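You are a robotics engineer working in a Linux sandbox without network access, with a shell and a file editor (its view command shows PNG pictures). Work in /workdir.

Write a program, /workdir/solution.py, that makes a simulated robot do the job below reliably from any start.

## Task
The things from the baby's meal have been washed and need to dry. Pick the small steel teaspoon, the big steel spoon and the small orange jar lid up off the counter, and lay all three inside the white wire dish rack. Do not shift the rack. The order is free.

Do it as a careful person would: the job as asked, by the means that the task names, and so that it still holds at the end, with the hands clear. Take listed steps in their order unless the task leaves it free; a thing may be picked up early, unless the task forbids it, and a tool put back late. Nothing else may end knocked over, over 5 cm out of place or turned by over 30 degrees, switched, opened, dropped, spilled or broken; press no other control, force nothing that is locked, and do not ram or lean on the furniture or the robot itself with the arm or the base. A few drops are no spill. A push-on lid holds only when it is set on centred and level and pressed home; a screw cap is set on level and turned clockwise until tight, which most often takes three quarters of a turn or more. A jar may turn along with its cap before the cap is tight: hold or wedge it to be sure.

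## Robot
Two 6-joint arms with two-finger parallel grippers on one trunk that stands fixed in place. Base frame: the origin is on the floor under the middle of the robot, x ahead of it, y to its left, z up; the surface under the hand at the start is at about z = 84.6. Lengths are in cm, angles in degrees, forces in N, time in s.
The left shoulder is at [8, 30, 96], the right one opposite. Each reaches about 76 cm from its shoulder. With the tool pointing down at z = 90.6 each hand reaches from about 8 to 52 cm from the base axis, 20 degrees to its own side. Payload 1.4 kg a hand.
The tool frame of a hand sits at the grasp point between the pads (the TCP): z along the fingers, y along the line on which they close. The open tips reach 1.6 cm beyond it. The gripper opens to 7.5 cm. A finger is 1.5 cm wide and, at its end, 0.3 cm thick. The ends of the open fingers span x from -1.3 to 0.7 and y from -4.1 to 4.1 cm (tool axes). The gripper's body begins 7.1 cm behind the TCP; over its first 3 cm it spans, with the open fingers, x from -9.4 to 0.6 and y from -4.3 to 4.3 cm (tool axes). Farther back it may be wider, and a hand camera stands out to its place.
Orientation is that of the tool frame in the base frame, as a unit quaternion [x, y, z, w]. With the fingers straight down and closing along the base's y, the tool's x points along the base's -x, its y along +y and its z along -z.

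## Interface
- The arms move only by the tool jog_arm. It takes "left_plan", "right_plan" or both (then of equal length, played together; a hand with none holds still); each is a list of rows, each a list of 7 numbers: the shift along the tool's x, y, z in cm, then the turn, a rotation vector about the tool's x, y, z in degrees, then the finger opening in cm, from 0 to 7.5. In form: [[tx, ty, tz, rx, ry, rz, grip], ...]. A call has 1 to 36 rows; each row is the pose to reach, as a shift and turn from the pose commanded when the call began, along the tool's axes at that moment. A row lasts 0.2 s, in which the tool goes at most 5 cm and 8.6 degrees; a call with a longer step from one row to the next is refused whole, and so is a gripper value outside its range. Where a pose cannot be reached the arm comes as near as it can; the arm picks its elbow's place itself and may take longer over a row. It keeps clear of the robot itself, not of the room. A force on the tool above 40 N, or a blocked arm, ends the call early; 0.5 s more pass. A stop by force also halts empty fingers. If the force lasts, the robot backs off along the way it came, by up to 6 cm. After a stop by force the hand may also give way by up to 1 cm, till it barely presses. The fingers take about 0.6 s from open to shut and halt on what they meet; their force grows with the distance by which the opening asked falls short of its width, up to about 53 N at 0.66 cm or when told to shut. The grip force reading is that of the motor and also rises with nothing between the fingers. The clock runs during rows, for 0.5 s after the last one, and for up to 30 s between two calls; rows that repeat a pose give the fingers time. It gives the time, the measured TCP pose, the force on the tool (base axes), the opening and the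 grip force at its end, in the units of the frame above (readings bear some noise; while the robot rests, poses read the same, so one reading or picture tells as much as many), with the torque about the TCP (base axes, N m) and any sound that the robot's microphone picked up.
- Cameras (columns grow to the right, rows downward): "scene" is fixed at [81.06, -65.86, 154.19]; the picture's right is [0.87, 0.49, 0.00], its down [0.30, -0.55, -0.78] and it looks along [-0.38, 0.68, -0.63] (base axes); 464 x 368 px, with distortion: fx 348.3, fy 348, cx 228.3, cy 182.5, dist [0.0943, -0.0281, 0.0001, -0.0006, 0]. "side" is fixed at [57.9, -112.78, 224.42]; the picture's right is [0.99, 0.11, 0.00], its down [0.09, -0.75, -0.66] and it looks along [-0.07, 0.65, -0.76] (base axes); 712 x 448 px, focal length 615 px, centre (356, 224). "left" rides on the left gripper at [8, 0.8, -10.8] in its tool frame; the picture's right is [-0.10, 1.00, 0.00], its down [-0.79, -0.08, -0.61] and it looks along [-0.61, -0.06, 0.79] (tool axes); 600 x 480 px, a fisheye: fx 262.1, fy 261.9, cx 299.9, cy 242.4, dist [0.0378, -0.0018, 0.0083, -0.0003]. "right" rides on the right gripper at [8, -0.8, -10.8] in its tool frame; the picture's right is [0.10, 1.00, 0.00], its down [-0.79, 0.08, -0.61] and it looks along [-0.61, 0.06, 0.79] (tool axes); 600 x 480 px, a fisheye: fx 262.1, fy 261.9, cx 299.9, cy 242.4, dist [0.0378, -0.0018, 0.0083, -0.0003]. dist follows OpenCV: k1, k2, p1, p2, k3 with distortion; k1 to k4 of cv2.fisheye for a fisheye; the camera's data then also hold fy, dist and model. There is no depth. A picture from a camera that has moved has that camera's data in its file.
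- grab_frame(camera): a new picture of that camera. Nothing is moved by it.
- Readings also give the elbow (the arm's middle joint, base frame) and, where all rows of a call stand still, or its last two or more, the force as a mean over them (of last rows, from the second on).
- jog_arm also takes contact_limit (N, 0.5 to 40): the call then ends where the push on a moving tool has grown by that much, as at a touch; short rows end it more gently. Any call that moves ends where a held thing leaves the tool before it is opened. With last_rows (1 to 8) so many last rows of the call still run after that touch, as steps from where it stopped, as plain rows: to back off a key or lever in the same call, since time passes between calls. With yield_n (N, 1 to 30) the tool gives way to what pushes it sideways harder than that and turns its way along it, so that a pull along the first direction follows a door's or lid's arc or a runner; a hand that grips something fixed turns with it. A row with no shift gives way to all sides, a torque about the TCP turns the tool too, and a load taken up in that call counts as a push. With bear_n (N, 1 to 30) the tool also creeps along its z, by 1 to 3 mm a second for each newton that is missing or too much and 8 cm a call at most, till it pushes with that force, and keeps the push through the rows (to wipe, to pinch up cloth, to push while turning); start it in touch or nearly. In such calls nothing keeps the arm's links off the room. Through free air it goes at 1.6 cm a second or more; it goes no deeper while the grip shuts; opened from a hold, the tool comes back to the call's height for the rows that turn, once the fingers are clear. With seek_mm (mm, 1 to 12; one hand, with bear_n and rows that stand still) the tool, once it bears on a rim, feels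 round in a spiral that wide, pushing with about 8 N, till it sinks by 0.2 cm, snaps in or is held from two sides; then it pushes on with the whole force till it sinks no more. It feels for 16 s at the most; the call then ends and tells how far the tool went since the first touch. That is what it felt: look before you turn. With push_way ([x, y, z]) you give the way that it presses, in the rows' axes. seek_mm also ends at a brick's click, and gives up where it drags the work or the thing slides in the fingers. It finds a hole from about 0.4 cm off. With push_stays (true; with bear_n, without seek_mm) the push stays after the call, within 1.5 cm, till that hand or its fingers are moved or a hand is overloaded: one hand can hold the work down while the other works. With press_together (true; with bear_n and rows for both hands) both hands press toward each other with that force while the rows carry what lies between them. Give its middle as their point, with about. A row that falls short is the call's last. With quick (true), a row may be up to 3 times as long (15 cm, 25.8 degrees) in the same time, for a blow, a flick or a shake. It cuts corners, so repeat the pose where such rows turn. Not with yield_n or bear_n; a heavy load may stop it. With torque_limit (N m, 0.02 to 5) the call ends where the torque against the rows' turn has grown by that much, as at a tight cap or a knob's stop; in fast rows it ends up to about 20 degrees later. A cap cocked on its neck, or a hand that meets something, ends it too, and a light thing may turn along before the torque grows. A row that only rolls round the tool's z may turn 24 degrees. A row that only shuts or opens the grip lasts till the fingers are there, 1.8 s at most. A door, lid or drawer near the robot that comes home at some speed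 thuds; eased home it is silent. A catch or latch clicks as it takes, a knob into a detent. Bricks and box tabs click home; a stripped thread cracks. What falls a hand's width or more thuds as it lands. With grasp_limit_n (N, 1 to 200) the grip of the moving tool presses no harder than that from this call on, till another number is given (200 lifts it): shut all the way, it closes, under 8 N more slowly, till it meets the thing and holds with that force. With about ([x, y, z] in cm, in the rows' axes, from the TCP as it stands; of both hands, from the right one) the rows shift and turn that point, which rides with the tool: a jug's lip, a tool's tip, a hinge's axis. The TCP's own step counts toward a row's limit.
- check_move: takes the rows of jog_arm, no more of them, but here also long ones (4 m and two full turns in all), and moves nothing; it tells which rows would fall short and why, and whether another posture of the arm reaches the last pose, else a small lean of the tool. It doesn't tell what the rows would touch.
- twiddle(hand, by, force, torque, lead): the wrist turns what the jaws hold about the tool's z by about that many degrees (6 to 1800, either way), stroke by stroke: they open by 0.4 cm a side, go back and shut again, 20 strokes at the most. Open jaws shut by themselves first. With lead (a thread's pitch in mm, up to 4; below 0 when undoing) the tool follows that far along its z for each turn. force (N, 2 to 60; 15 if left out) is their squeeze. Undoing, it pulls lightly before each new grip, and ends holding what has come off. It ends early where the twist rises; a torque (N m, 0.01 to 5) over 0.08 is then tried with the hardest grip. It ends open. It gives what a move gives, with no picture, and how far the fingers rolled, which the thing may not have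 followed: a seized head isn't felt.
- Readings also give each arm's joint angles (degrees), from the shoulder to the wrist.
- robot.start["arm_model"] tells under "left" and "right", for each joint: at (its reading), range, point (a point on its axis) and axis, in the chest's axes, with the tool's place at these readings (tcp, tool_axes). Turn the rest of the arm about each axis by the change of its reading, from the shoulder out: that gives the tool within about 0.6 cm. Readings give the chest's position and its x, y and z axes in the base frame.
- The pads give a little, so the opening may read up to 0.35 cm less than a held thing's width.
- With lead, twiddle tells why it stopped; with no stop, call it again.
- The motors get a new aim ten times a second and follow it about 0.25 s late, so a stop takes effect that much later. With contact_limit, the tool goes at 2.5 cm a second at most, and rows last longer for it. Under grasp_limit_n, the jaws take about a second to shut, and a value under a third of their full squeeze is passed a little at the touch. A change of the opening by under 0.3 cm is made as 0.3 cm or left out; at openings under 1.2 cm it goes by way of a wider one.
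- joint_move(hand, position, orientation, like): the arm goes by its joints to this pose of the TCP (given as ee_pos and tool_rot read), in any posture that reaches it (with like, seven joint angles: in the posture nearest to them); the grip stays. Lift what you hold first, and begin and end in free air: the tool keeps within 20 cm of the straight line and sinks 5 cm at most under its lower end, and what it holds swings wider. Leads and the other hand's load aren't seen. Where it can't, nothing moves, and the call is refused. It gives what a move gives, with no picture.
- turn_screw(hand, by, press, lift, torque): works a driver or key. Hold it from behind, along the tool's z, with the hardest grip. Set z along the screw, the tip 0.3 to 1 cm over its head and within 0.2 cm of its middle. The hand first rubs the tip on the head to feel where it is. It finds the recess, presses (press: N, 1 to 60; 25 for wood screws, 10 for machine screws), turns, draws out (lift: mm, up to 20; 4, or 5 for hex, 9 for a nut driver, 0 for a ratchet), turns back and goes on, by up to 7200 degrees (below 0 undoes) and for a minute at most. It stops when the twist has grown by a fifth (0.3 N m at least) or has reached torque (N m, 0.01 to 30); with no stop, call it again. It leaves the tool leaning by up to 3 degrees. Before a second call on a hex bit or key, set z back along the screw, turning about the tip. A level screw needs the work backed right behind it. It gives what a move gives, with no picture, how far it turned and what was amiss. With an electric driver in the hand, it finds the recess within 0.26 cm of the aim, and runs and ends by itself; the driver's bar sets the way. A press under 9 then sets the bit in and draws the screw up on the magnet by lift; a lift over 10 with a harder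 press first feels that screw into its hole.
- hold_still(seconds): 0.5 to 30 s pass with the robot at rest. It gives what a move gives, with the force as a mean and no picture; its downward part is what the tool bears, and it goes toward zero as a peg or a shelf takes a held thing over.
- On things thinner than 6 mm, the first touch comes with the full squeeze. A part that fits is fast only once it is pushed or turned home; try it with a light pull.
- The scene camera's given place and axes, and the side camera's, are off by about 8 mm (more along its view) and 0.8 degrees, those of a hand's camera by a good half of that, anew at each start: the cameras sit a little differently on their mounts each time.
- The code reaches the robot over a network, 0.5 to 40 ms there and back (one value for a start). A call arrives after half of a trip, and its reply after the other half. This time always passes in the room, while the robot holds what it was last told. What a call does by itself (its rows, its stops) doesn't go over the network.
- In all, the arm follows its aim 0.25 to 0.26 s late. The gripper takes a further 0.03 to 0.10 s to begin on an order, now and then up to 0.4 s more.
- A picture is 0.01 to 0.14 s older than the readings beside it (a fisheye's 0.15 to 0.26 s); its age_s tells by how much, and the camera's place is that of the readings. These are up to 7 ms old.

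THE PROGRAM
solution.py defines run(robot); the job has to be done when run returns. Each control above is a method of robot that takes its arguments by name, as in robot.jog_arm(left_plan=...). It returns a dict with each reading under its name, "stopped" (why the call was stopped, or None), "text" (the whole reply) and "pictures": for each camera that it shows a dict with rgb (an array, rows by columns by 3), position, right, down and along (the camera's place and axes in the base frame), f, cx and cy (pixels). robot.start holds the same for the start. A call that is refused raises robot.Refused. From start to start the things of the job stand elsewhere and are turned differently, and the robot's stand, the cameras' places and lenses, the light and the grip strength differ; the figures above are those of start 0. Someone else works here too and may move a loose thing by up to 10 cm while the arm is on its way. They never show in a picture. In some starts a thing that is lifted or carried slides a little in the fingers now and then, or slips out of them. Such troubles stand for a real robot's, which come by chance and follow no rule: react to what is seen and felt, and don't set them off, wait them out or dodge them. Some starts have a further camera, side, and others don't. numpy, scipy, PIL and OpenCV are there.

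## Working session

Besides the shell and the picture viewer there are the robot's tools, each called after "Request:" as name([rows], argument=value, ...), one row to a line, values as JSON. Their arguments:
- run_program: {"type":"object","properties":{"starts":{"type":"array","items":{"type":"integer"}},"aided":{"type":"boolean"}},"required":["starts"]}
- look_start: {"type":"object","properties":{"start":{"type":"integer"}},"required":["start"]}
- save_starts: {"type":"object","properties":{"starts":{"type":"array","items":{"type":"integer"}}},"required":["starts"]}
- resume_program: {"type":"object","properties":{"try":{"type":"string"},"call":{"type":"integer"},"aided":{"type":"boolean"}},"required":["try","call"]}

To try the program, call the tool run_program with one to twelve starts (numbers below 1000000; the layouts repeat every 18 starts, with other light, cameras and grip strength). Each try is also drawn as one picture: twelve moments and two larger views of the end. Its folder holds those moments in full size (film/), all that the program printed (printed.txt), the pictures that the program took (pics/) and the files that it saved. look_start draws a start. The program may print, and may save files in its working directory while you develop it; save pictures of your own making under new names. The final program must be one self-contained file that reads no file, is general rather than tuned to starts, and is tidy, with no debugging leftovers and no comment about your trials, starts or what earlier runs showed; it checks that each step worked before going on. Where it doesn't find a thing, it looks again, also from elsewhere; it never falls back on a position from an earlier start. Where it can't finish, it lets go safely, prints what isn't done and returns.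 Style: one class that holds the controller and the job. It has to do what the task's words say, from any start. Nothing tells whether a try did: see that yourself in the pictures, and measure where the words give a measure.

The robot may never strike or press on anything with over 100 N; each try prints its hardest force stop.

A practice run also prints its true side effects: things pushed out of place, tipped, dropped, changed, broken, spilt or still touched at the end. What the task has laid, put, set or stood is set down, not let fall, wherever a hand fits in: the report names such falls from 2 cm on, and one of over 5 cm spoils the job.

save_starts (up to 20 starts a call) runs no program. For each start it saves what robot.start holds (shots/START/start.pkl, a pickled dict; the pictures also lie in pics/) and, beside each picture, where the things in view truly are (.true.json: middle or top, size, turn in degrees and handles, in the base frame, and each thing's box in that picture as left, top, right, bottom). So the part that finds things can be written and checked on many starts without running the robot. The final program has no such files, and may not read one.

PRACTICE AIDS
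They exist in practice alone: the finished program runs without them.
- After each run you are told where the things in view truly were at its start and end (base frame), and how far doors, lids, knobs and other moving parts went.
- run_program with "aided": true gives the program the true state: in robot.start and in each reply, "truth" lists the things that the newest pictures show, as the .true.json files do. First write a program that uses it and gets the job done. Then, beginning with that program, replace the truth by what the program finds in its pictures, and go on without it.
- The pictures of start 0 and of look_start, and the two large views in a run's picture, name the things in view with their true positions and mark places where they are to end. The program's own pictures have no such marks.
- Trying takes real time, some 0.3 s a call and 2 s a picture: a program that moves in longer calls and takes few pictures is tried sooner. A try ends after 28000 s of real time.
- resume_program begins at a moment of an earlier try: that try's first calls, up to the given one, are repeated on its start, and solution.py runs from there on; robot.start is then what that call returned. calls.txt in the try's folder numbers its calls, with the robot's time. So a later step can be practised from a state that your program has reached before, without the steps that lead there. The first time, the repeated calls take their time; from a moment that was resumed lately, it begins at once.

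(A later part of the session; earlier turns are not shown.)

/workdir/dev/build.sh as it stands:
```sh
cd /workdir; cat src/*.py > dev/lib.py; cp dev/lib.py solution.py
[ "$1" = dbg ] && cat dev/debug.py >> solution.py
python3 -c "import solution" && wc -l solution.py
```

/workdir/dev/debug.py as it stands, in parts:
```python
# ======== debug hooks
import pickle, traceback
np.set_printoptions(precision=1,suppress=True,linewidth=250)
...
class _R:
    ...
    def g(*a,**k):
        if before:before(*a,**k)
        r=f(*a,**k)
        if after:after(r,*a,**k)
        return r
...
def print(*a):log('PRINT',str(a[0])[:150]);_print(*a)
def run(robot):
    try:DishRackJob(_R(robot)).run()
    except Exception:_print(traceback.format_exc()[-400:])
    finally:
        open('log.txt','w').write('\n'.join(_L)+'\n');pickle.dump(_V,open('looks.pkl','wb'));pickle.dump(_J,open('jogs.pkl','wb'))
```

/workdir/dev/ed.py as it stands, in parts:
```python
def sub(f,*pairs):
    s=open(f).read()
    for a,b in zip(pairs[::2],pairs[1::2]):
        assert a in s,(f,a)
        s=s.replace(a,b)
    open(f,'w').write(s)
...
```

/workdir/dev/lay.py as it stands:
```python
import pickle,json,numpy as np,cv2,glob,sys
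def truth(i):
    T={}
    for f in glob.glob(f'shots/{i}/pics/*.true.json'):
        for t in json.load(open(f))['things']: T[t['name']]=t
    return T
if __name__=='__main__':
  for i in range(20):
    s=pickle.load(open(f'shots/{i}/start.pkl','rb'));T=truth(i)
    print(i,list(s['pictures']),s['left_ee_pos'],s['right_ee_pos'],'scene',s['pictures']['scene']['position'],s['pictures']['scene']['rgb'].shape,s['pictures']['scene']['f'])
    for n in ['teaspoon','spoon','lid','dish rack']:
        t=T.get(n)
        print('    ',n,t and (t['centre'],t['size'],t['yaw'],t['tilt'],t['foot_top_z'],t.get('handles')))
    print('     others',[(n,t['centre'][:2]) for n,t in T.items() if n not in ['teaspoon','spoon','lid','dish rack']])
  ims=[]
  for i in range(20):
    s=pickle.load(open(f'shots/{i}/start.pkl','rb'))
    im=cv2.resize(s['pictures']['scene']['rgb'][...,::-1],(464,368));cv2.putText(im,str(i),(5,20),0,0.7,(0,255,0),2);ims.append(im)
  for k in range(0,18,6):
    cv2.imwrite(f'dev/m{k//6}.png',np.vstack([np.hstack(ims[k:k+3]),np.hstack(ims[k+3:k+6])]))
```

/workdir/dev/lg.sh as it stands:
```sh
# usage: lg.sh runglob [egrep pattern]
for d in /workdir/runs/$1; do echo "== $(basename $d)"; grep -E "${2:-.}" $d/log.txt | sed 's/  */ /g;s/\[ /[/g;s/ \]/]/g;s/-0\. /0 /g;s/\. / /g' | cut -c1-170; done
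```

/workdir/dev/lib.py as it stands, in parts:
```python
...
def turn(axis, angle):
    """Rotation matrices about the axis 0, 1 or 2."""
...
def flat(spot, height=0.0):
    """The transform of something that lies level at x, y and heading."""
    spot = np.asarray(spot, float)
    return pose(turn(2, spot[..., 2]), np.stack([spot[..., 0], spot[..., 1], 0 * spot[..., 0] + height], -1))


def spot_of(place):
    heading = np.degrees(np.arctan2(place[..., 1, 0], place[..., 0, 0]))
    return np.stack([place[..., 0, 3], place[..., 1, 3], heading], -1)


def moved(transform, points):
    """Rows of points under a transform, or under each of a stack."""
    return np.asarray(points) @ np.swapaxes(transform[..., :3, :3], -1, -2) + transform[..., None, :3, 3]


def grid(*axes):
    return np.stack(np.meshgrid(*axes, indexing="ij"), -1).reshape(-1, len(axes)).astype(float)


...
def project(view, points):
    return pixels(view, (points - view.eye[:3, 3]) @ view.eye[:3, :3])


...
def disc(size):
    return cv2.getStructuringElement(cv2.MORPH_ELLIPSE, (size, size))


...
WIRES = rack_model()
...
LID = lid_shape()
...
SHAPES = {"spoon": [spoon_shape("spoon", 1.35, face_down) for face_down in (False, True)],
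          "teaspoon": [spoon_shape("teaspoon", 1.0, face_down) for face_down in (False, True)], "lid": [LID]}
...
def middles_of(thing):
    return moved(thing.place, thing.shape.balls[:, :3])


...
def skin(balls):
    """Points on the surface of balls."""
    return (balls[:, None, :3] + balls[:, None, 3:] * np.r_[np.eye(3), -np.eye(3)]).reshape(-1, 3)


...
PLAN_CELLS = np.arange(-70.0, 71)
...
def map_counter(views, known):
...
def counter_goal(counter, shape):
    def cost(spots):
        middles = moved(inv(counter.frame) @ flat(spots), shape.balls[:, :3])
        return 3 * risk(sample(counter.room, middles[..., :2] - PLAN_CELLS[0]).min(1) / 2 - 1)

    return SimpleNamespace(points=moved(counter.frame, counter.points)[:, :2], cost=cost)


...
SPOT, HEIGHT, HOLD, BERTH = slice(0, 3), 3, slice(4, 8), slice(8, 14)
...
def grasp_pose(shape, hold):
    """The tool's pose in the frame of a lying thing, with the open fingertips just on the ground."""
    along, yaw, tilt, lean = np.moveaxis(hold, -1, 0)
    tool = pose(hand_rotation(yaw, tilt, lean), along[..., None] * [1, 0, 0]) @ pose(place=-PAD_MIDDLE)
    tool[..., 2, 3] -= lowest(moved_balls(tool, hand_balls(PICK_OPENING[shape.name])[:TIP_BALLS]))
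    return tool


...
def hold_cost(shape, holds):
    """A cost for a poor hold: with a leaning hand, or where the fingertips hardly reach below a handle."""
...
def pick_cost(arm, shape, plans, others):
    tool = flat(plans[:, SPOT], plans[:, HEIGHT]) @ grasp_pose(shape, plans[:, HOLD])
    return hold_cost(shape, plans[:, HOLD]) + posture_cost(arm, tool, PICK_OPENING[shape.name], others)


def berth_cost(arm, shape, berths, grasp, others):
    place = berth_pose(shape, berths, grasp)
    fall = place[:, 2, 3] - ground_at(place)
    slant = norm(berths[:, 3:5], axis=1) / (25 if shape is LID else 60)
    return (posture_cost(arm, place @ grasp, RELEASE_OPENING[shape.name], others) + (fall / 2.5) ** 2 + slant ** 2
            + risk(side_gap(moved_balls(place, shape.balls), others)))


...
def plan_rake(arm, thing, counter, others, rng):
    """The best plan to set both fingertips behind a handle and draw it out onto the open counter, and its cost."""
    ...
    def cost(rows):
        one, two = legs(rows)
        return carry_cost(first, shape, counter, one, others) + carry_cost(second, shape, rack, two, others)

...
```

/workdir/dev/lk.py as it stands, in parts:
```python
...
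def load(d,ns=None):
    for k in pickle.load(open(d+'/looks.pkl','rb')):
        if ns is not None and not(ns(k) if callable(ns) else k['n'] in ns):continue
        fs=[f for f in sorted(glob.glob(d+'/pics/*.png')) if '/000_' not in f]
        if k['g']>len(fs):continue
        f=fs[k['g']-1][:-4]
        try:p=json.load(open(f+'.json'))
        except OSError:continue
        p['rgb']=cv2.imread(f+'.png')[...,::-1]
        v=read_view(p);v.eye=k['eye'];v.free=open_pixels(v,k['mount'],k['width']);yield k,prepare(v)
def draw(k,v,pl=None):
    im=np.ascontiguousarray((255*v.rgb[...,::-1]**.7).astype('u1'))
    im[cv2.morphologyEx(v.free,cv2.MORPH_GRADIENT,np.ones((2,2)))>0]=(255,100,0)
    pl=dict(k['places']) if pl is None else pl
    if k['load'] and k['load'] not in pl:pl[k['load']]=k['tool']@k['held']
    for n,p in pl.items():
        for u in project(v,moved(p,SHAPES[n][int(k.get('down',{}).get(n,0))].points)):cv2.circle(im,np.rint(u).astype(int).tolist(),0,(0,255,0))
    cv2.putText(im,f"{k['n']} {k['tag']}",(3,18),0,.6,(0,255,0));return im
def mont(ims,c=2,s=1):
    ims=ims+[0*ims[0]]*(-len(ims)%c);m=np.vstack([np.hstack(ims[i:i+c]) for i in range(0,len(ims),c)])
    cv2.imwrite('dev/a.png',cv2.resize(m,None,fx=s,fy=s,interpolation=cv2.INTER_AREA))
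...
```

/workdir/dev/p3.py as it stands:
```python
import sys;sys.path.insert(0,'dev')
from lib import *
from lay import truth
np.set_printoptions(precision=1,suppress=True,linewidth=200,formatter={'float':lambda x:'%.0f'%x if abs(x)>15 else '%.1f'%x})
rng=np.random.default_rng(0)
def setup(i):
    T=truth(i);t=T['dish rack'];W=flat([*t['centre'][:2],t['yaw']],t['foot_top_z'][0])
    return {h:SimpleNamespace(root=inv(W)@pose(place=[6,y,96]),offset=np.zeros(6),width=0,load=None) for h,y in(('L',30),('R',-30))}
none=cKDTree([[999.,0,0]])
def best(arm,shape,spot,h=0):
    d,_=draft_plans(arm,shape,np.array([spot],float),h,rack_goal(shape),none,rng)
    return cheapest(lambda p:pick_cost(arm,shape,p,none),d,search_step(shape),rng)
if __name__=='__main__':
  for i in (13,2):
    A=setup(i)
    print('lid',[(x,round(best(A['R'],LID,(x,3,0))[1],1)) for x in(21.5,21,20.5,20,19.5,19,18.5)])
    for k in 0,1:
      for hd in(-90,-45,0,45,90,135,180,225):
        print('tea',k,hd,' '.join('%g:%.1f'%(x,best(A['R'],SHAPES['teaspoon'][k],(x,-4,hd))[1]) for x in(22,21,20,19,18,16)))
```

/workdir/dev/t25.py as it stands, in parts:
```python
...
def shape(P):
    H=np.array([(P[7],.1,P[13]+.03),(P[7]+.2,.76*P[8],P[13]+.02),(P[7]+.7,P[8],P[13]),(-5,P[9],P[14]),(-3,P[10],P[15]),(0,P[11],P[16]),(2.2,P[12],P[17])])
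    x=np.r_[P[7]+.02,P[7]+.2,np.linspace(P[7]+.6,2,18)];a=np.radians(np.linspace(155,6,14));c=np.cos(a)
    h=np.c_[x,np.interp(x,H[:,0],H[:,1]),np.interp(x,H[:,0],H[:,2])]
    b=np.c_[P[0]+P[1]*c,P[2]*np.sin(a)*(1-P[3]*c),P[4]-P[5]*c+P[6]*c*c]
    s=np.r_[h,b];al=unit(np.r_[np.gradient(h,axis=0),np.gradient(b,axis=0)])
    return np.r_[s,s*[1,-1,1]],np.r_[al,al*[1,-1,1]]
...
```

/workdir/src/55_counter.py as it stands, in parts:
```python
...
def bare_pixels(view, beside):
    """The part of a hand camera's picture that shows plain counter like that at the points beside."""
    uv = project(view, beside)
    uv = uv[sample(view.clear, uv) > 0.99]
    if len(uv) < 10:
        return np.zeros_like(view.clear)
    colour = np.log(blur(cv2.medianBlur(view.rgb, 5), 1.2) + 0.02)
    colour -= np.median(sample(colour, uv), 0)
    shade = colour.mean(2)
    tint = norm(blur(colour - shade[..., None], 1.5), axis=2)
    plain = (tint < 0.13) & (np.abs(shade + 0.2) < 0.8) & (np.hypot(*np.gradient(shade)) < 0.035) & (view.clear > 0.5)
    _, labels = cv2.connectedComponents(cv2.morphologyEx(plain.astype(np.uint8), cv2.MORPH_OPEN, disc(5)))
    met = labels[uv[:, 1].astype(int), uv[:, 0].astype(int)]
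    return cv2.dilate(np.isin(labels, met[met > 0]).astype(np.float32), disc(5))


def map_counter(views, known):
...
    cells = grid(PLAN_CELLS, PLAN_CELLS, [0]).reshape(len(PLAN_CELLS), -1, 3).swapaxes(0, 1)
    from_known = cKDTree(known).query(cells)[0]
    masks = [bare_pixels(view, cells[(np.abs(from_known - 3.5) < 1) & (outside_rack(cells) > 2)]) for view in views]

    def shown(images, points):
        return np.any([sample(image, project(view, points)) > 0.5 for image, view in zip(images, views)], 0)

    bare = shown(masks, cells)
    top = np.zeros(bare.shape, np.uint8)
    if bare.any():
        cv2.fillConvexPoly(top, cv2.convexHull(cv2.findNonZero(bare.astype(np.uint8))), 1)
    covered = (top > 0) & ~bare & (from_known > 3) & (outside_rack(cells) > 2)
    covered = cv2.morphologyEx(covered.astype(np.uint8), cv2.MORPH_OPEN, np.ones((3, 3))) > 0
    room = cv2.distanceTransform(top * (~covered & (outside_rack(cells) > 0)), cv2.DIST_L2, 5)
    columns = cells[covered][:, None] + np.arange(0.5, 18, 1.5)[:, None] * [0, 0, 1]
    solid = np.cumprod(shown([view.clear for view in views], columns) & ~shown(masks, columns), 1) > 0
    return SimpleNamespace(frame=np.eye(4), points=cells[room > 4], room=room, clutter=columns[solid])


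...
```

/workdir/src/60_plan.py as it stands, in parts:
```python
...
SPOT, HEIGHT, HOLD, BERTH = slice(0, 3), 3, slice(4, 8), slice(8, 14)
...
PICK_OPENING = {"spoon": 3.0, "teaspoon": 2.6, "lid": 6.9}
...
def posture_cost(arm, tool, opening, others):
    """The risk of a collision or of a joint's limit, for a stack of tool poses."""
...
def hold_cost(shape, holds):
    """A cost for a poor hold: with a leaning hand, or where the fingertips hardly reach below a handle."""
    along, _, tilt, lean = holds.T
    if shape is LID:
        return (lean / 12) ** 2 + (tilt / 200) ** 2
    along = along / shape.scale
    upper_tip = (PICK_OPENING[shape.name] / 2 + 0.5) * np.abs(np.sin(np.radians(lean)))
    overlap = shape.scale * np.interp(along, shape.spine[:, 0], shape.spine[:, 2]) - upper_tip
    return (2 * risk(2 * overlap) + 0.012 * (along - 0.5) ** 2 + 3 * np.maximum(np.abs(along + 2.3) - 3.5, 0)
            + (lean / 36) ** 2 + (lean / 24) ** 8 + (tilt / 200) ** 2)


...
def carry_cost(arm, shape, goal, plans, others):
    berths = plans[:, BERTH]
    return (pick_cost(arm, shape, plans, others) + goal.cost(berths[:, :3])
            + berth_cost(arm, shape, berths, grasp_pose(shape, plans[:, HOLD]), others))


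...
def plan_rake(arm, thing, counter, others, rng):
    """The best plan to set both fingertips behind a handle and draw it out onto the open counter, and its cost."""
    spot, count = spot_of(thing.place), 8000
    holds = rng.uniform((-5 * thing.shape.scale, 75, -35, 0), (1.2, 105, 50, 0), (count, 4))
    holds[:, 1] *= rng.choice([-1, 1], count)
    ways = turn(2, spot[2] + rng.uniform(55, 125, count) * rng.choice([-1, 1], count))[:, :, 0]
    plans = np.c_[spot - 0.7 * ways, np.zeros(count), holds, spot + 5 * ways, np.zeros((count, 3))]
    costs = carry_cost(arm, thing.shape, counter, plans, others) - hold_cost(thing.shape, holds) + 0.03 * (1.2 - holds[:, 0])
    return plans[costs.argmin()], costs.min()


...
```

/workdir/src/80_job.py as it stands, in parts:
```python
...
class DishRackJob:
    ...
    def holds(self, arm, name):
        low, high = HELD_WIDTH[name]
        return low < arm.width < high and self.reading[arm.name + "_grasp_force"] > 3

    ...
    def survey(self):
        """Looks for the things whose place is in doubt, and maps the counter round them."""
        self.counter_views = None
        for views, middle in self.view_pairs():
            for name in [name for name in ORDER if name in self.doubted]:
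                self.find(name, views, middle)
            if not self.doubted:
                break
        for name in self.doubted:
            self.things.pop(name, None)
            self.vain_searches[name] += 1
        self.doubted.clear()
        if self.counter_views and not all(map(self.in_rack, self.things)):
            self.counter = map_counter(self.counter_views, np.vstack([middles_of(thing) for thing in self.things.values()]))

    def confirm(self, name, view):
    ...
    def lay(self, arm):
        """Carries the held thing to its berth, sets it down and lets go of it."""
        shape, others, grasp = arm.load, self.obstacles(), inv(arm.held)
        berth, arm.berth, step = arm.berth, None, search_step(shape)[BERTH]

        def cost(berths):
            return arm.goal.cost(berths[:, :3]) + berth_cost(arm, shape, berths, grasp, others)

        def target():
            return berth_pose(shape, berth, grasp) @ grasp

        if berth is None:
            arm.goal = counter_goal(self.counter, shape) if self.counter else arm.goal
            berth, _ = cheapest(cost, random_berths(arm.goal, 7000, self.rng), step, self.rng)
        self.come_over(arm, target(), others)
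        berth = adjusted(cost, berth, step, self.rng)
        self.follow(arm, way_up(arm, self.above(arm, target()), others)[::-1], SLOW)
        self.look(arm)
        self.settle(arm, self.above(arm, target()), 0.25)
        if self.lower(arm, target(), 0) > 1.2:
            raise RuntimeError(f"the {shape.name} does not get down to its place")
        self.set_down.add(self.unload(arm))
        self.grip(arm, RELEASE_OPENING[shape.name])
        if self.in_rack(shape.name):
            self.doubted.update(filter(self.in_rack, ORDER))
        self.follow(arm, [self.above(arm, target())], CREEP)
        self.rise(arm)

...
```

```bash
cd /workdir && sh dev/lg.sh '021*' 'PLAN|PRINT|teaspoon|grip|lower' | cut -c1-110
```

```text
== 021_start103
 15 search teaspoon 2 [21 -8.7 0 -86.6] 0.65 DOWN
 20 PLAN lid 0.77 right [22 4.2 171.7 0 0 0 49.4 2.1 -2 -7.3 182.8 -1.1 -2.4 -0.5]
 20 PLAN spoon 1.25 left [-4.6 -3.4 -172.3 2.3 1.6 0 -3.4 -17.7 -5.3 -3.3 187.6 -0.2 -1.3 -0.6]
 27 lower 2 [0 0.2 0.2] lead 1.4 F [0.2, 0.2, 4.5] gap 0.4
 28 grip (0, 28) 0.0 0.52 27.2
 36 lower 2 [0.1 0.6 0.9] lead 2.1 F [-3.2, -1.1, 5.2] gap 1.6
 37 grip (1.5,) 0.0 1.53 0.0
 44 PLAN teaspoonv 2.44 right [21 -8.7 -86.6 0 -2 180 29.9 19.7 8.8 -2.9 204.1 1.2 -5.1 0.]
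 50 track teaspoon 1 [20.9 -8.9 0 -88.1] 0.64 DOWN
 50 search teaspoon 1 [20.9 -8.5 0 -87.4] 0.64 DOWN
 53 track teaspoon 1 [20.9 -9 0 -87.] 0.61 DOWN
 53 search teaspoon 1 [21 -8.6 0 -86.9] 0.59 DOWN
 55 lower 2 [-0.1 0.3 0.1] lead 0.5 F [0.1, 1.4, 0.6] gap 0.1
 56 grip (0, 28) 0.4 0.21 28.0
 57 LAY teaspoon
 65 lower 1 [-0.1 0.2 -0.4] lead -0.8 F [-6.0, -6.7, -0.2] gap 1.0
 66 grip (1.3,) 0.0 1.3 0.0
 73 search teaspoon 2 [8.5 -3 2.3 -153.] 0.74 DOWN
 73 track teaspoon 2 [8.4 -3 2.3 -153.6] 0.74 DOWN
 73 PLAN lid 0.80 right [22 4.2 177.8 0 0 0 48.7 -3.5 -2 -7.1 178.7 -1.4 3.1 0.4]
 83 lower 1 [-0.1 0.3 0.1] lead -0.6 F [0.6, 0.0, 4.3] gap 1.6
 84 grip (0, 18) 0.1 4.97 14.5
 92 lower 1 [0 0 -0.1] lead 0.1 F [-7.9, -5.9, -1.6] gap 1.6
 93 grip (6.2,) 0.0 6.16 0.1
100 search teaspoon 2 [8.6 -2.9 2.3 -152.1] 0.83 DOWN
100 track teaspoon 2 [8.6 -2.9 2.3 -151.8] 0.83 DOWN
```

```bash
cd /workdir && cat > dev/p4.py <<'E'
import sys;sys.path.insert(0,'dev')
from lk import *
from p3 import setup,rng
L=list(load('runs/021_start103',lambda k:k['n']<=15))
S=SimpleNamespace
th=[S(shape=SHAPES['teaspoon'][1],place=flat([21,-8.7,-86.6])),S(shape=LID,place=flat([22,4.2,0]))]
C=map_counter([v for k,v in L[:2]],np.vstack([middles_of(t) for t in th]))
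np.set_printoptions(formatter=None,precision=2)
print(C.room[70-18:70+8:2,70+17:70+45:2].round().astype(int))
o=cKDTree(np.r_[moved(th[1].place,skin(LID.balls)),C.clutter]);arm=setup(13)['R']
for x,y in (21,-8.7),(21,-6),(20,-6),(19,-6),(18,-6):
    t=th[0];t.place=flat([x,y,-86.6]);g=counter_goal(C,t.shape)
    p,c=plan_rake(arm,t,g,o,rng);P=p[None]
    print(p,c,pick_cost(arm,t.shape,P,o)-hold_cost(t.shape,P[:,HOLD]),g.cost(P[:,8:11]),berth_cost(arm,t.shape,P[:,BERTH],grasp_pose(t.shape,P[:,HOLD]),o))
E
python3 dev/p4.py
```

```text
[[ 0  0  0  0  0  0  0  0  0  0  0  0  0  0]
 [ 0  0  0  0  0  0  0  0  0  0  0  0  0  0]
 [ 0  0  0  0  0  0  0  0  0  0  0  0  0  0]
 [ 0  0  0  0  0  0  0  0  0  0  0  0  0  0]
 [ 0  1  1  1  1  1  1  0  0  0  0  0  0  0]
 [ 0  1  3  3  3  2  0  0  0  0  0  0  0  0]
 [ 0  1  3  5  4  2  1  0  0  0  0  0  0  0]
 [ 0  1  3  5  5  4  2  2  1  1  0  1  1  0]
 [ 0  1  3  5  6  5  4  4  3  2  2  2  3  2]
 [ 0  1  3  5  7  7  6  5  5  4  4  4  4  4]
 [ 0  1  3  5  7  9  8  7  7  6  6  6  6  5]
 [ 0  1  3  5  7  9 10  9  9  8  8  8  8  7]
 [ 0  1  3  5  7  9 11 11 11 10 10 10 10  9]]
[ 20.34  -8.93 -86.6    0.    -4.93  98.84 -30.68   0.    25.72  -7.05 -86.6    0.     0.     0.  ] 13.642152916667584 [0.28] [13.] [0.18]
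[ 20.45  -6.43 -86.6    0.    -3.1   92.89 -26.48   0.    24.94  -2.92 -86.6    0.     0.     0.  ] 5.0438522837234085 [0.33] [4.09] [0.49]
[ 19.45  -6.43 -86.6    0.    -1.54  95.39 -28.42   0.    23.92  -2.9  -86.6    0.     0.     0.  ] 5.452863834875793 [0.75] [4.09] [0.53]
[ 18.44  -6.41 -86.6    0.     0.58  98.06 -28.75   0.    23.03  -3.04 -86.6    0.     0.     0.  ] 9.001184843990186 [3.37] [4.72] [0.89]
[ 17.45  -6.43 -86.6    0.    -1.86  87.57 -33.75   0.    21.95  -2.93 -86.6    0.     0.     0.  ] 9.44059215083093 [4.46] [4.25] [0.64]
```

```bash
cd /workdir && cat > dev/t45.py <<'E'
import sys;sys.path.insert(0,'dev')
from lk import *
ims=[]
for d in sorted(sum((glob.glob('runs/'+a) for a in sys.argv[1:]),[])):
    K=pickle.load(open(d+'/looks.pkl','rb'));pl=next(k['places'] for k in K if k['tag']!='survey')
    L=list(load(d,[K[0]['n'],K[1]['n']]))
    C=map_counter([v for k,v in L],np.vstack([moved(p,SHAPES[n][0].balls[:,:3]) for n,p in pl.items()]))
    cells=grid(PLAN_CELLS,PLAN_CELLS,[0]).reshape(141,141,3).swapaxes(0,1)
    k,v=L[0];im=draw(k,v,pl)
    for u in project(v,cells[(C.room>0)&(C.room<1.3)]):cv2.circle(im,u.astype(int).tolist(),2,(0,255,255),-1)
    for u,z in zip(project(v,C.clutter*[1,1,0]),C.clutter[:,2]):cv2.circle(im,u.astype(int).tolist(),2,(int(min(z*40,255)),0,255),-1)
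    cv2.putText(im,d[5:],(200,28),0,1,(0,255,255),2);ims.append(im[:400])
mont(ims,4,.55)
E
python3 dev/t45.py '015*' '013*'
```

```text
(no output)
```

View /workdir/dev/a.png

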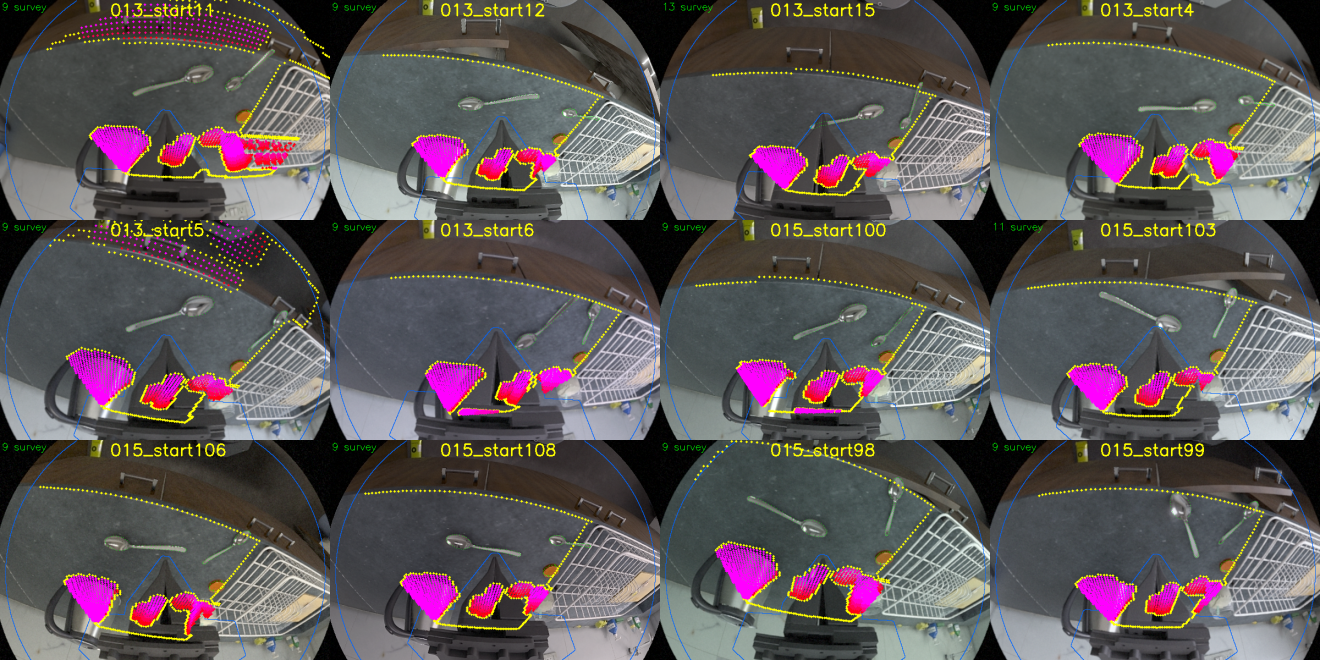

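```bash
cd /workdir && cat > dev/t46.py <<'E'
import sys;sys.path.insert(0,'dev')
from lk import *
import lib
ims=[];bp=lib.bare_pixels
def hook(v,b):
    m=bp(v,b);im=np.ascontiguousarray((255*v.rgb[...,::-1]**.7).astype('u1'))
    im[cv2.morphologyEx(m,cv2.MORPH_GRADIENT,np.ones((3,3)))>0]=(0,255,255)
    for u in project(v,b):cv2.circle(im,u.astype(int).tolist(),1,(0,0,255),-1)
    ims.append(im[:400]);return m
lib.bare_pixels=hook
for d in sum((glob.glob('runs/'+a) for a in sys.argv[1:]),[]):
    K=pickle.load(open(d+'/looks.pkl','rb'));pl=next(k['places'] for k in K if k['tag']!='survey')
    L=list(load(d,[K[0]['n'],K[1]['n']]))
    C=map_counter([v for k,v in L],np.vstack([moved(p,SHAPES[n][0].balls[:,:3]) for n,p in pl.items()]))
mont(ims[::2]+ims[1::2],len(ims)//2,.7)
E
python3 dev/t46.py '013*11' '013*t5' '021*'
```

```text
Traceback (most recent call last):
  File "/workdir/dev/t46.py", line 15, in <module>
    mont(ims[::2]+ims[1::2],len(ims)//2,.7)
    ~~~~^^^^^^^^^^^^^^^^^^^^^^^^^^^^^^^^^^^
  File "/workdir/dev/lk.py", line 25, in mont
    ims=ims+[0*ims[0]]*(-len(ims)%c);m=np.vstack([np.hstack(ims[i:i+c]) for i in range(0,len(ims),c)])
                                                  ~~~~~~~~~^^^^^^^^^^^^
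ValueError: all the input array dimensions except for the concatenation axis must match exactly, but along dimension 0, the array at index 0 has size 400 and the array at index 2 has size 368
```

View /workdir/dev/a.png

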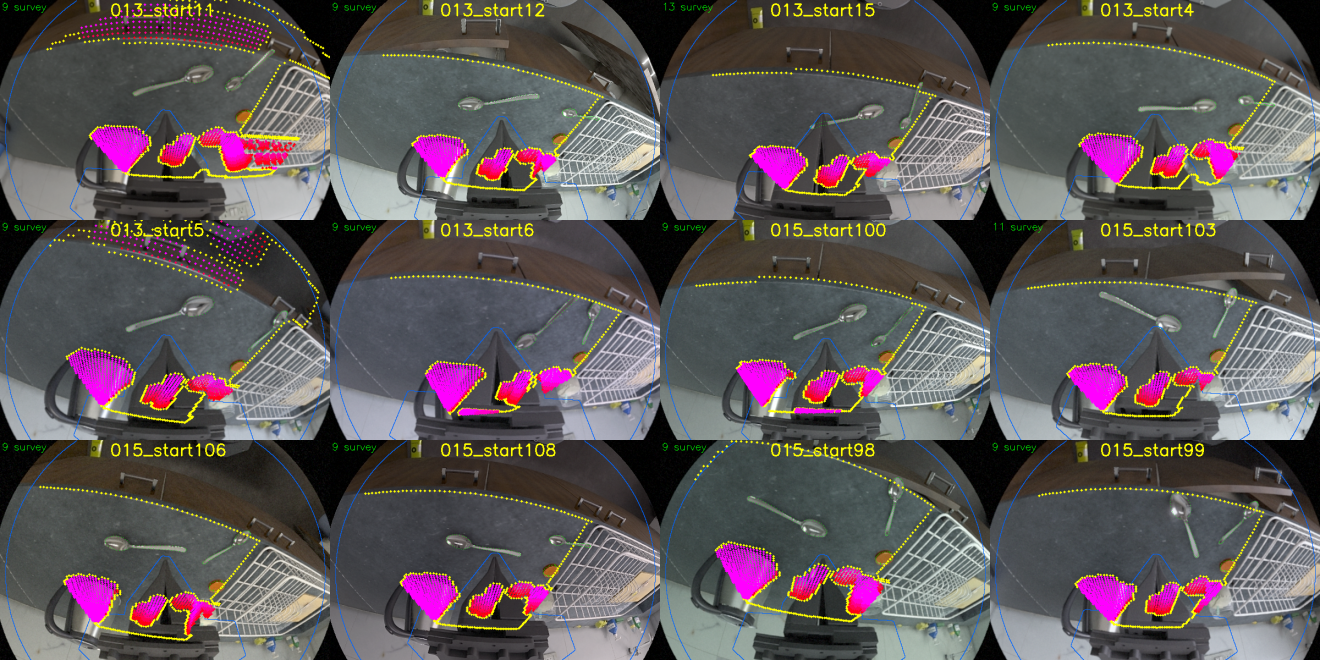

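```bash
cd /workdir && ls runs/021*/pics | head -4; python3 dev/t46.py '013*11' '013*t5'
```

```text
262_right.json
262_right.png
263_right.json
263_right.png
```

View /workdir/dev/a.png

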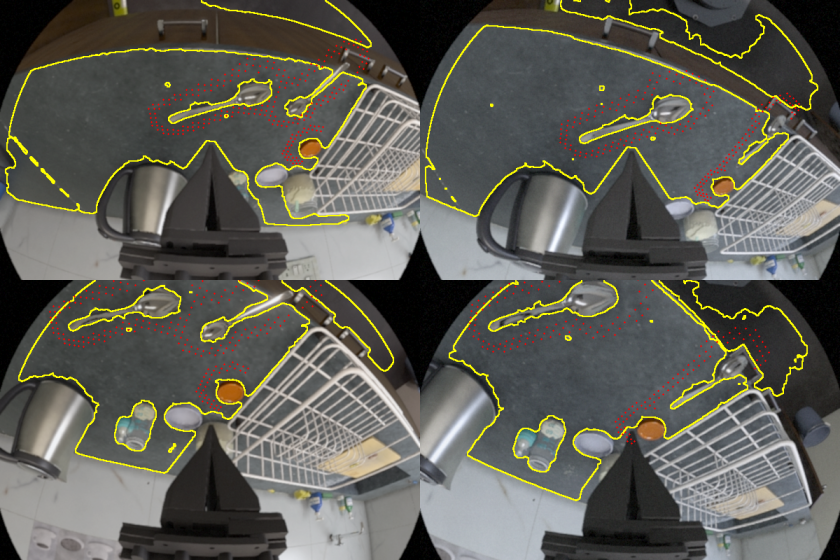

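```bash
cd /workdir && cat > /tmp/e.py <<'E'
import sys,re;sys.path.insert(0,'dev')
from ed import *
f='src/55_counter.py'
sub(f,'''    met = labels[uv[:, 1].astype(int), uv[:, 0].astype(int)]
    return cv2.dilate(np.isin(labels, met[met > 0]).astype(np.float32), disc(5))
''','''    votes = np.bincount(labels[uv[:, 1].astype(int), uv[:, 0].astype(int)], minlength=2)
    return cv2.dilate((labels == 1 + votes[1:].argmax()).astype(np.float32), disc(5))
''','''def map_counter(views, known):
    """A map of the free counter, with points on whatever else stands on it; known holds points of the things."""
''','''def map_counter(views, known, ahead):
    """A map of the free counter, with points on whatever else stands on it.

    known holds points of the things; ahead is the direction away from the robot.
    """
''','bare = shown(masks, cells)\n','bare = shown(masks, cells) & (cells @ ahead > (WIRES.points @ ahead).min() - 4)\n')
sub('src/80_job.py','''            self.counter = map_counter(self.counter_views, np.vstack([middles_of(thing) for thing in self.things.values()]))
''','''            known = np.vstack([middles_of(thing) for thing in self.things.values()])
            self.counter = map_counter(self.counter_views, known, self.rack[0, :3])
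''')
sub('src/60_plan.py','''    costs = carry_cost(arm, thing.shape, counter, plans, others) - hold_cost(thing.shape, holds) + 0.03 * (1.2 - holds[:, 0])
''','''    cramped = np.log1p(counter.cost(plans[:, BERTH][:, :3]))
    costs = (posture_cost(arm, flat(plans[:, SPOT]) @ grasps, PICK_OPENING[shape.name], others) + cramped - cramped.min()
             + berth_cost(arm, shape, plans[:, BERTH], grasps, others) + 0.06 * (1.2 - holds[:, 0]))
''','spot, count = spot_of(thing.place), 8000','shape, spot, count = thing.shape, spot_of(thing.place), 8000','thing.shape.scale','shape.scale',
'''    ways = turn(2, spot''','''    grasps = grasp_pose(shape, holds)
    ways = turn(2, spot''')
sub('dev/lk.py',"        if k['g']>len(fs)","        if os.path.exists(d+'/grabs.txt'):fs=fs[-int(open(d+'/grabs.txt').read()):]\n        if k['g']>len(fs)",'import pickle','import os,pickle')
sub('dev/debug.py',"open('log.txt','w')","open('grabs.txt','w').write(str(_S.g));open('log.txt','w')")
sub('dev/p4.py',"'runs/021_start103',lambda k:k['n']<=15","'runs/015_start103',lambda k:k['n']<=13","for t in th]))","for t in th+[S(shape=SHAPES['spoon'][0],place=flat([43.4,-7.3,158])),S(shape=SHAPES['teaspoon'][0],place=flat([25.5,-8.4,-87]))]]),np.array([0,1,0]))","print(C.room[70-18:70+8:2,70+17:70+45:2].round().astype(int))","")
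E
python3 /tmp/e.py; sh dev/build.sh dbg; python3 dev/p4.py; ls runs/021*/pics | wc -l;  ls runs/015*103/pics | wc -l
```

```text
1609 solution.py
[ 20.44  -9.12 -86.6    0.     1.2   89.79 -28.74   0.    25.    -5.71 -86.6    0.     0.     0.  ] 0.35552504777681776 [0.15] [3.] [0.15]
[ 20.38  -6.33 -86.6    0.    -0.15  91.62 -30.07   0.    25.41  -3.64 -86.6    0.     0.     0.  ] 0.632554355430231 [0.14] [0.54] [0.24]
[ 19.42  -6.39 -86.6    0.     0.95  94.08 -32.3    0.    24.15  -3.21 -86.6    0.     0.     0.  ] 1.16331801946204 [0.53] [0.38] [0.55]
[ 18.35  -6.26 -86.6    0.    -0.97  86.75 -33.78   0.    23.63  -4.11 -86.6    0.     0.     0.  ] 3.612448567226106 [2.66] [0.79] [0.54]
[ 17.39  -6.34 -86.6    0.    -1.32  86.9  -32.99   0.    22.36  -3.56 -86.6    0.     0.     0.  ] 5.411222547034636 [4.71] [0.68] [0.51]
72
208
```

Request:
resume_program(try="015_start103", call=218)

```text
start 103: the program ran to its end; ended at 1266 s after 189 calls; force stops 0; side effects: none; picture: runs/022_start103/film.png
truly, at the start (base frame, cm): teaspoon middle [46.4, -10.9, 86.3], turned -176.0 degrees; dish rack middle [54.2, 14.9, 91.9], turned -89.0 degrees; spoon middle [47.8, -28.9, 86.5], turned 70.0 degrees; lid middle [59.4, -6.5, 86.2], turned -89.0 degrees; onion end middle [57.3, 52.5, 87.4], turned -19.0 degrees; chopping board middle [62.9, 55.3, 86.2], turned -87.0 degrees; lemon peel middle [65.6, 52.7, 87.4], turned -64.0 degrees; baby bottle middle [72.8, -20.9, 90.2], turned -114.0 degrees; jar lid middle [70.7, -12.1, 86.3], turned -89.0 degrees; electric kettle middle [75.3, -43.9, 95.3], turned -130.0 degrees; kettle switch middle [70.2, -50.1, 104.4], turned to 0.0 degrees (shut 0.0, open 12.0); baby bottle hood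 middle [80.0, -25.2, 89.0], turned -69.0 degrees; teal teat ring middle [80.0, -25.2, 88.3], turned -69.0 degrees; kettle lid middle [77.0, -41.9, 104.1], turned to -0.0 degrees (shut 0.0, open 80.0); milk powder jar middle [73.8, -2.9, 90.3], turned -89.0 degrees; left middle cupboard door middle [42.3, 29.9, 46.3], turned to 0.0 degrees (shut 0.0, open 92.0)
truly, at the end (base frame, cm): teaspoon middle [46.5, 24.0, 88.8], turned -88.0 degrees; dish rack middle [54.4, 15.2, 91.9], turned -88.0 degrees; spoon middle [50.6, 19.9, 88.9], turned 95.0 degrees; lid middle [46.6, 10.8, 88.6], turned -68.0 degrees; onion end middle [57.3, 52.5, 87.4], turned -19.0 degrees; kettle switch middle [70.2, -50.1, 104.4], turned to 0.0 degrees (shut 0.0, open 12.0); chopping board middle [62.9, 55.3, 86.2], turned -87.0 degrees; kettle lid middle [77.0, -41.9, 104.1], turned to -0.0 degrees (shut 0.0, open 80.0); lemon peel middle [65.6, 52.7, 87.4], turned -64.0 degrees
truly, parts that move: kettle switch turns from 0 (shut) to 12 (open) degrees: 0 at the start, 0 to 0 on the way, 0 at the end; kettle lid turns from 0 (shut) to 80 (open) degrees: -0 at the start, -0 to -0 on the way, -0 at the end; left middle cupboard door turns from 0 (shut) to 92 (open) degrees: 0 at the start, 0 to 0 on the way, 0 at the end; right middle cupboard door turns from 0 (shut) to 92 (open) degrees: 16.2 at the start, 16.2 to 16.2 on the way, 16.2 at the end
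the spoon does not get down to its place
the spoon does not get down to its place
the spoon does not get down to its place
the spoon does not get down to its place
the spoon does not get down to its place
```

```bash
cd /workdir && sh dev/lg.sh '022*' 'PLAN|PRINT|teaspoon|grip|lower' | cut -c1-110
```

```text
== 022_start103
 15 search teaspoon 2 [20.8 -8.5 0 -85.8] 0.64 DOWN
 20 PLAN lid 0.90 right [21.8 4.4 354.1 0 0 0 -25 2.5 4 -8.1 18 1.4 2.6 -0.5]
 20 PLAN spoon 1.06 left [-4.7 -3.4 -172.6 2.3 1.6 0 -9.6 -17.5 -3.5 -3.6 186.2 -0.5 -1.4 -0.1]
 28 lower 2 [0.1 0.1 0.3] lead 2.0 F [-4.1, 1.5, 5.6] gap 0.6
 29 grip (0, 28) 0.0 0.81 40.0
 36 lower 1 [0.1 0.5 1.4] lead 2.1 F [-4.8, -0.8, 4.1] gap 1.9
 36 PRINT the spoon does not get down to its place
 44 lower 1 [0.3 0.2 1.4] lead 1.4 F [-6.2, 6.4, 0.5] gap 2.5
 44 PRINT the spoon does not get down to its place
 51 lower 1 [0.5 0.4 1.3] lead 1.6 F [-3.5, 4.5, 1.7] gap 2.7
 51 PRINT the spoon does not get down to its place
 58 lower 1 [0.2 0.2 1.2] lead 1.1 F [-6.0, 4.8, 1.0] gap 2.4
 58 PRINT the spoon does not get down to its place
 66 lower 1 [0.3 0.3 1.3] lead 0.6 F [-7.0, 6.9, 0.2] gap 2.5
 66 PRINT the spoon does not get down to its place
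 75 lower 2 [0.4 0.2 0.8] lead 2.0 F [-7.1, 7.0, 2.7] gap 2.6
 76 grip (1.5,) 0.0 1.51 0.1
 83 PLAN spoon 0.52 right [35.2 -2.7 165.2 0 0.7 0 42.6 -4.7 -3.4 -3.4 183.5 -0.5 -17.7 -0.1]
 91 lower 1 [0.2 -0.3 -0.3] lead 0.6 F [-2.9, 0.3, 3.3] gap 2.5
 92 grip (0, 28) 0.1 0.65 44.6
101 lower 1 [-0.3 0.1 -0.] lead 0.1 F [-4.4, -4.1, 1.1] gap 1.2
102 grip (1.5,) 0.0 1.48 0.1
109 PLAN teaspoonv 1.35 right RAKE [20.3 -8.9 -85.8 0 0.7 91.5 -25.5 0 24.7 -5.4 -85.8 0 0 0.]
115 track teaspoon 1 [20.8 -8.3 0 -84.2] 0.61 DOWN
115 search teaspoon 1 [20.8 -8.3 0 -83.4] 0.61 DOWN
119 lower 2 [-0.2 0.2 0.4] lead 0.6 F [-1.8, 0.2, 2.9] gap 1.1
126 search teaspoon 2 [25.1 -5.2 0 -86.2] 0.64 DOWN
126 track teaspoon 2 [20.5 -8.4 0 -94.7] 0.03 DOWN
126 PLAN teaspoonv 1.09 left [25.1 -5.2 -86.2 0 0.1 180 41.5 0.2 -9.1 -7.6 357.8 -9.5 0.2 0.4]
132 track teaspoon 1 [24.7 -5 0 -84.1] 0.51 DOWN
132 search teaspoon 1 [24.7 -5 0 -84.3] 0.51 DOWN
137 track teaspoon 1 [24.8 -4.9 0 -84.7] 0.64 DOWN
137 search teaspoon 1 [24.9 -4.9 0 -84.3] 0.62 DOWN
142 lower 1 [-0.1 0 -0.2] lead 1.0 F [-2.1, 2.7, 4.4] gap 1.4
143 grip (0, 28) 0.0 0.52 27.0
144 LAY teaspoon
154 lower 1 [0.1 0 -0.2] lead 0.1 F [-3.9, 0.9, 2.7] gap 1.3
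155 grip (1.3,) 0.0 1.33 0.1
161 search teaspoon 2 [-8.8 -7.6 2.3 2.3] 0.75 DOWN
161 track teaspoon 2 [-8.8 -7.6 2.3 2.6] 0.75 DOWN
161 PLAN lid 0.89 right [21.8 4.4 -4.4 0 0 0 -26.6 2.9 4 -8.2 16.4 1.1 -0.3 -0.3]
169 lower 1 [0.1 0.1 -0.] lead 0.4 F [3.6, 0.7, 6.3] gap 1.7
170 grip (0, 18) 0.1 4.99 15.6
180 lower 2 [-0.1 0.1 0.6] lead 1.1 F [-5.0, -5.0, 2.9] gap 0.8
181 grip (6.2,) 0.0 6.16 0.0
188 search teaspoon 2 [-8.8 -7.5 2.3 1.1] 0.69 DOWN
188 track teaspoon 2 [-8.8 -7.5 2.3 0.8] 0.69 DOWN
```

```bash
cd /workdir && sed -i 's/if self.lower(arm, target(), 0) > 1.2:/if self.lower(arm, target(), 0) > 2:/' src/80_job.py && sh dev/build.sh dbg
```

```text
1609 solution.py
```

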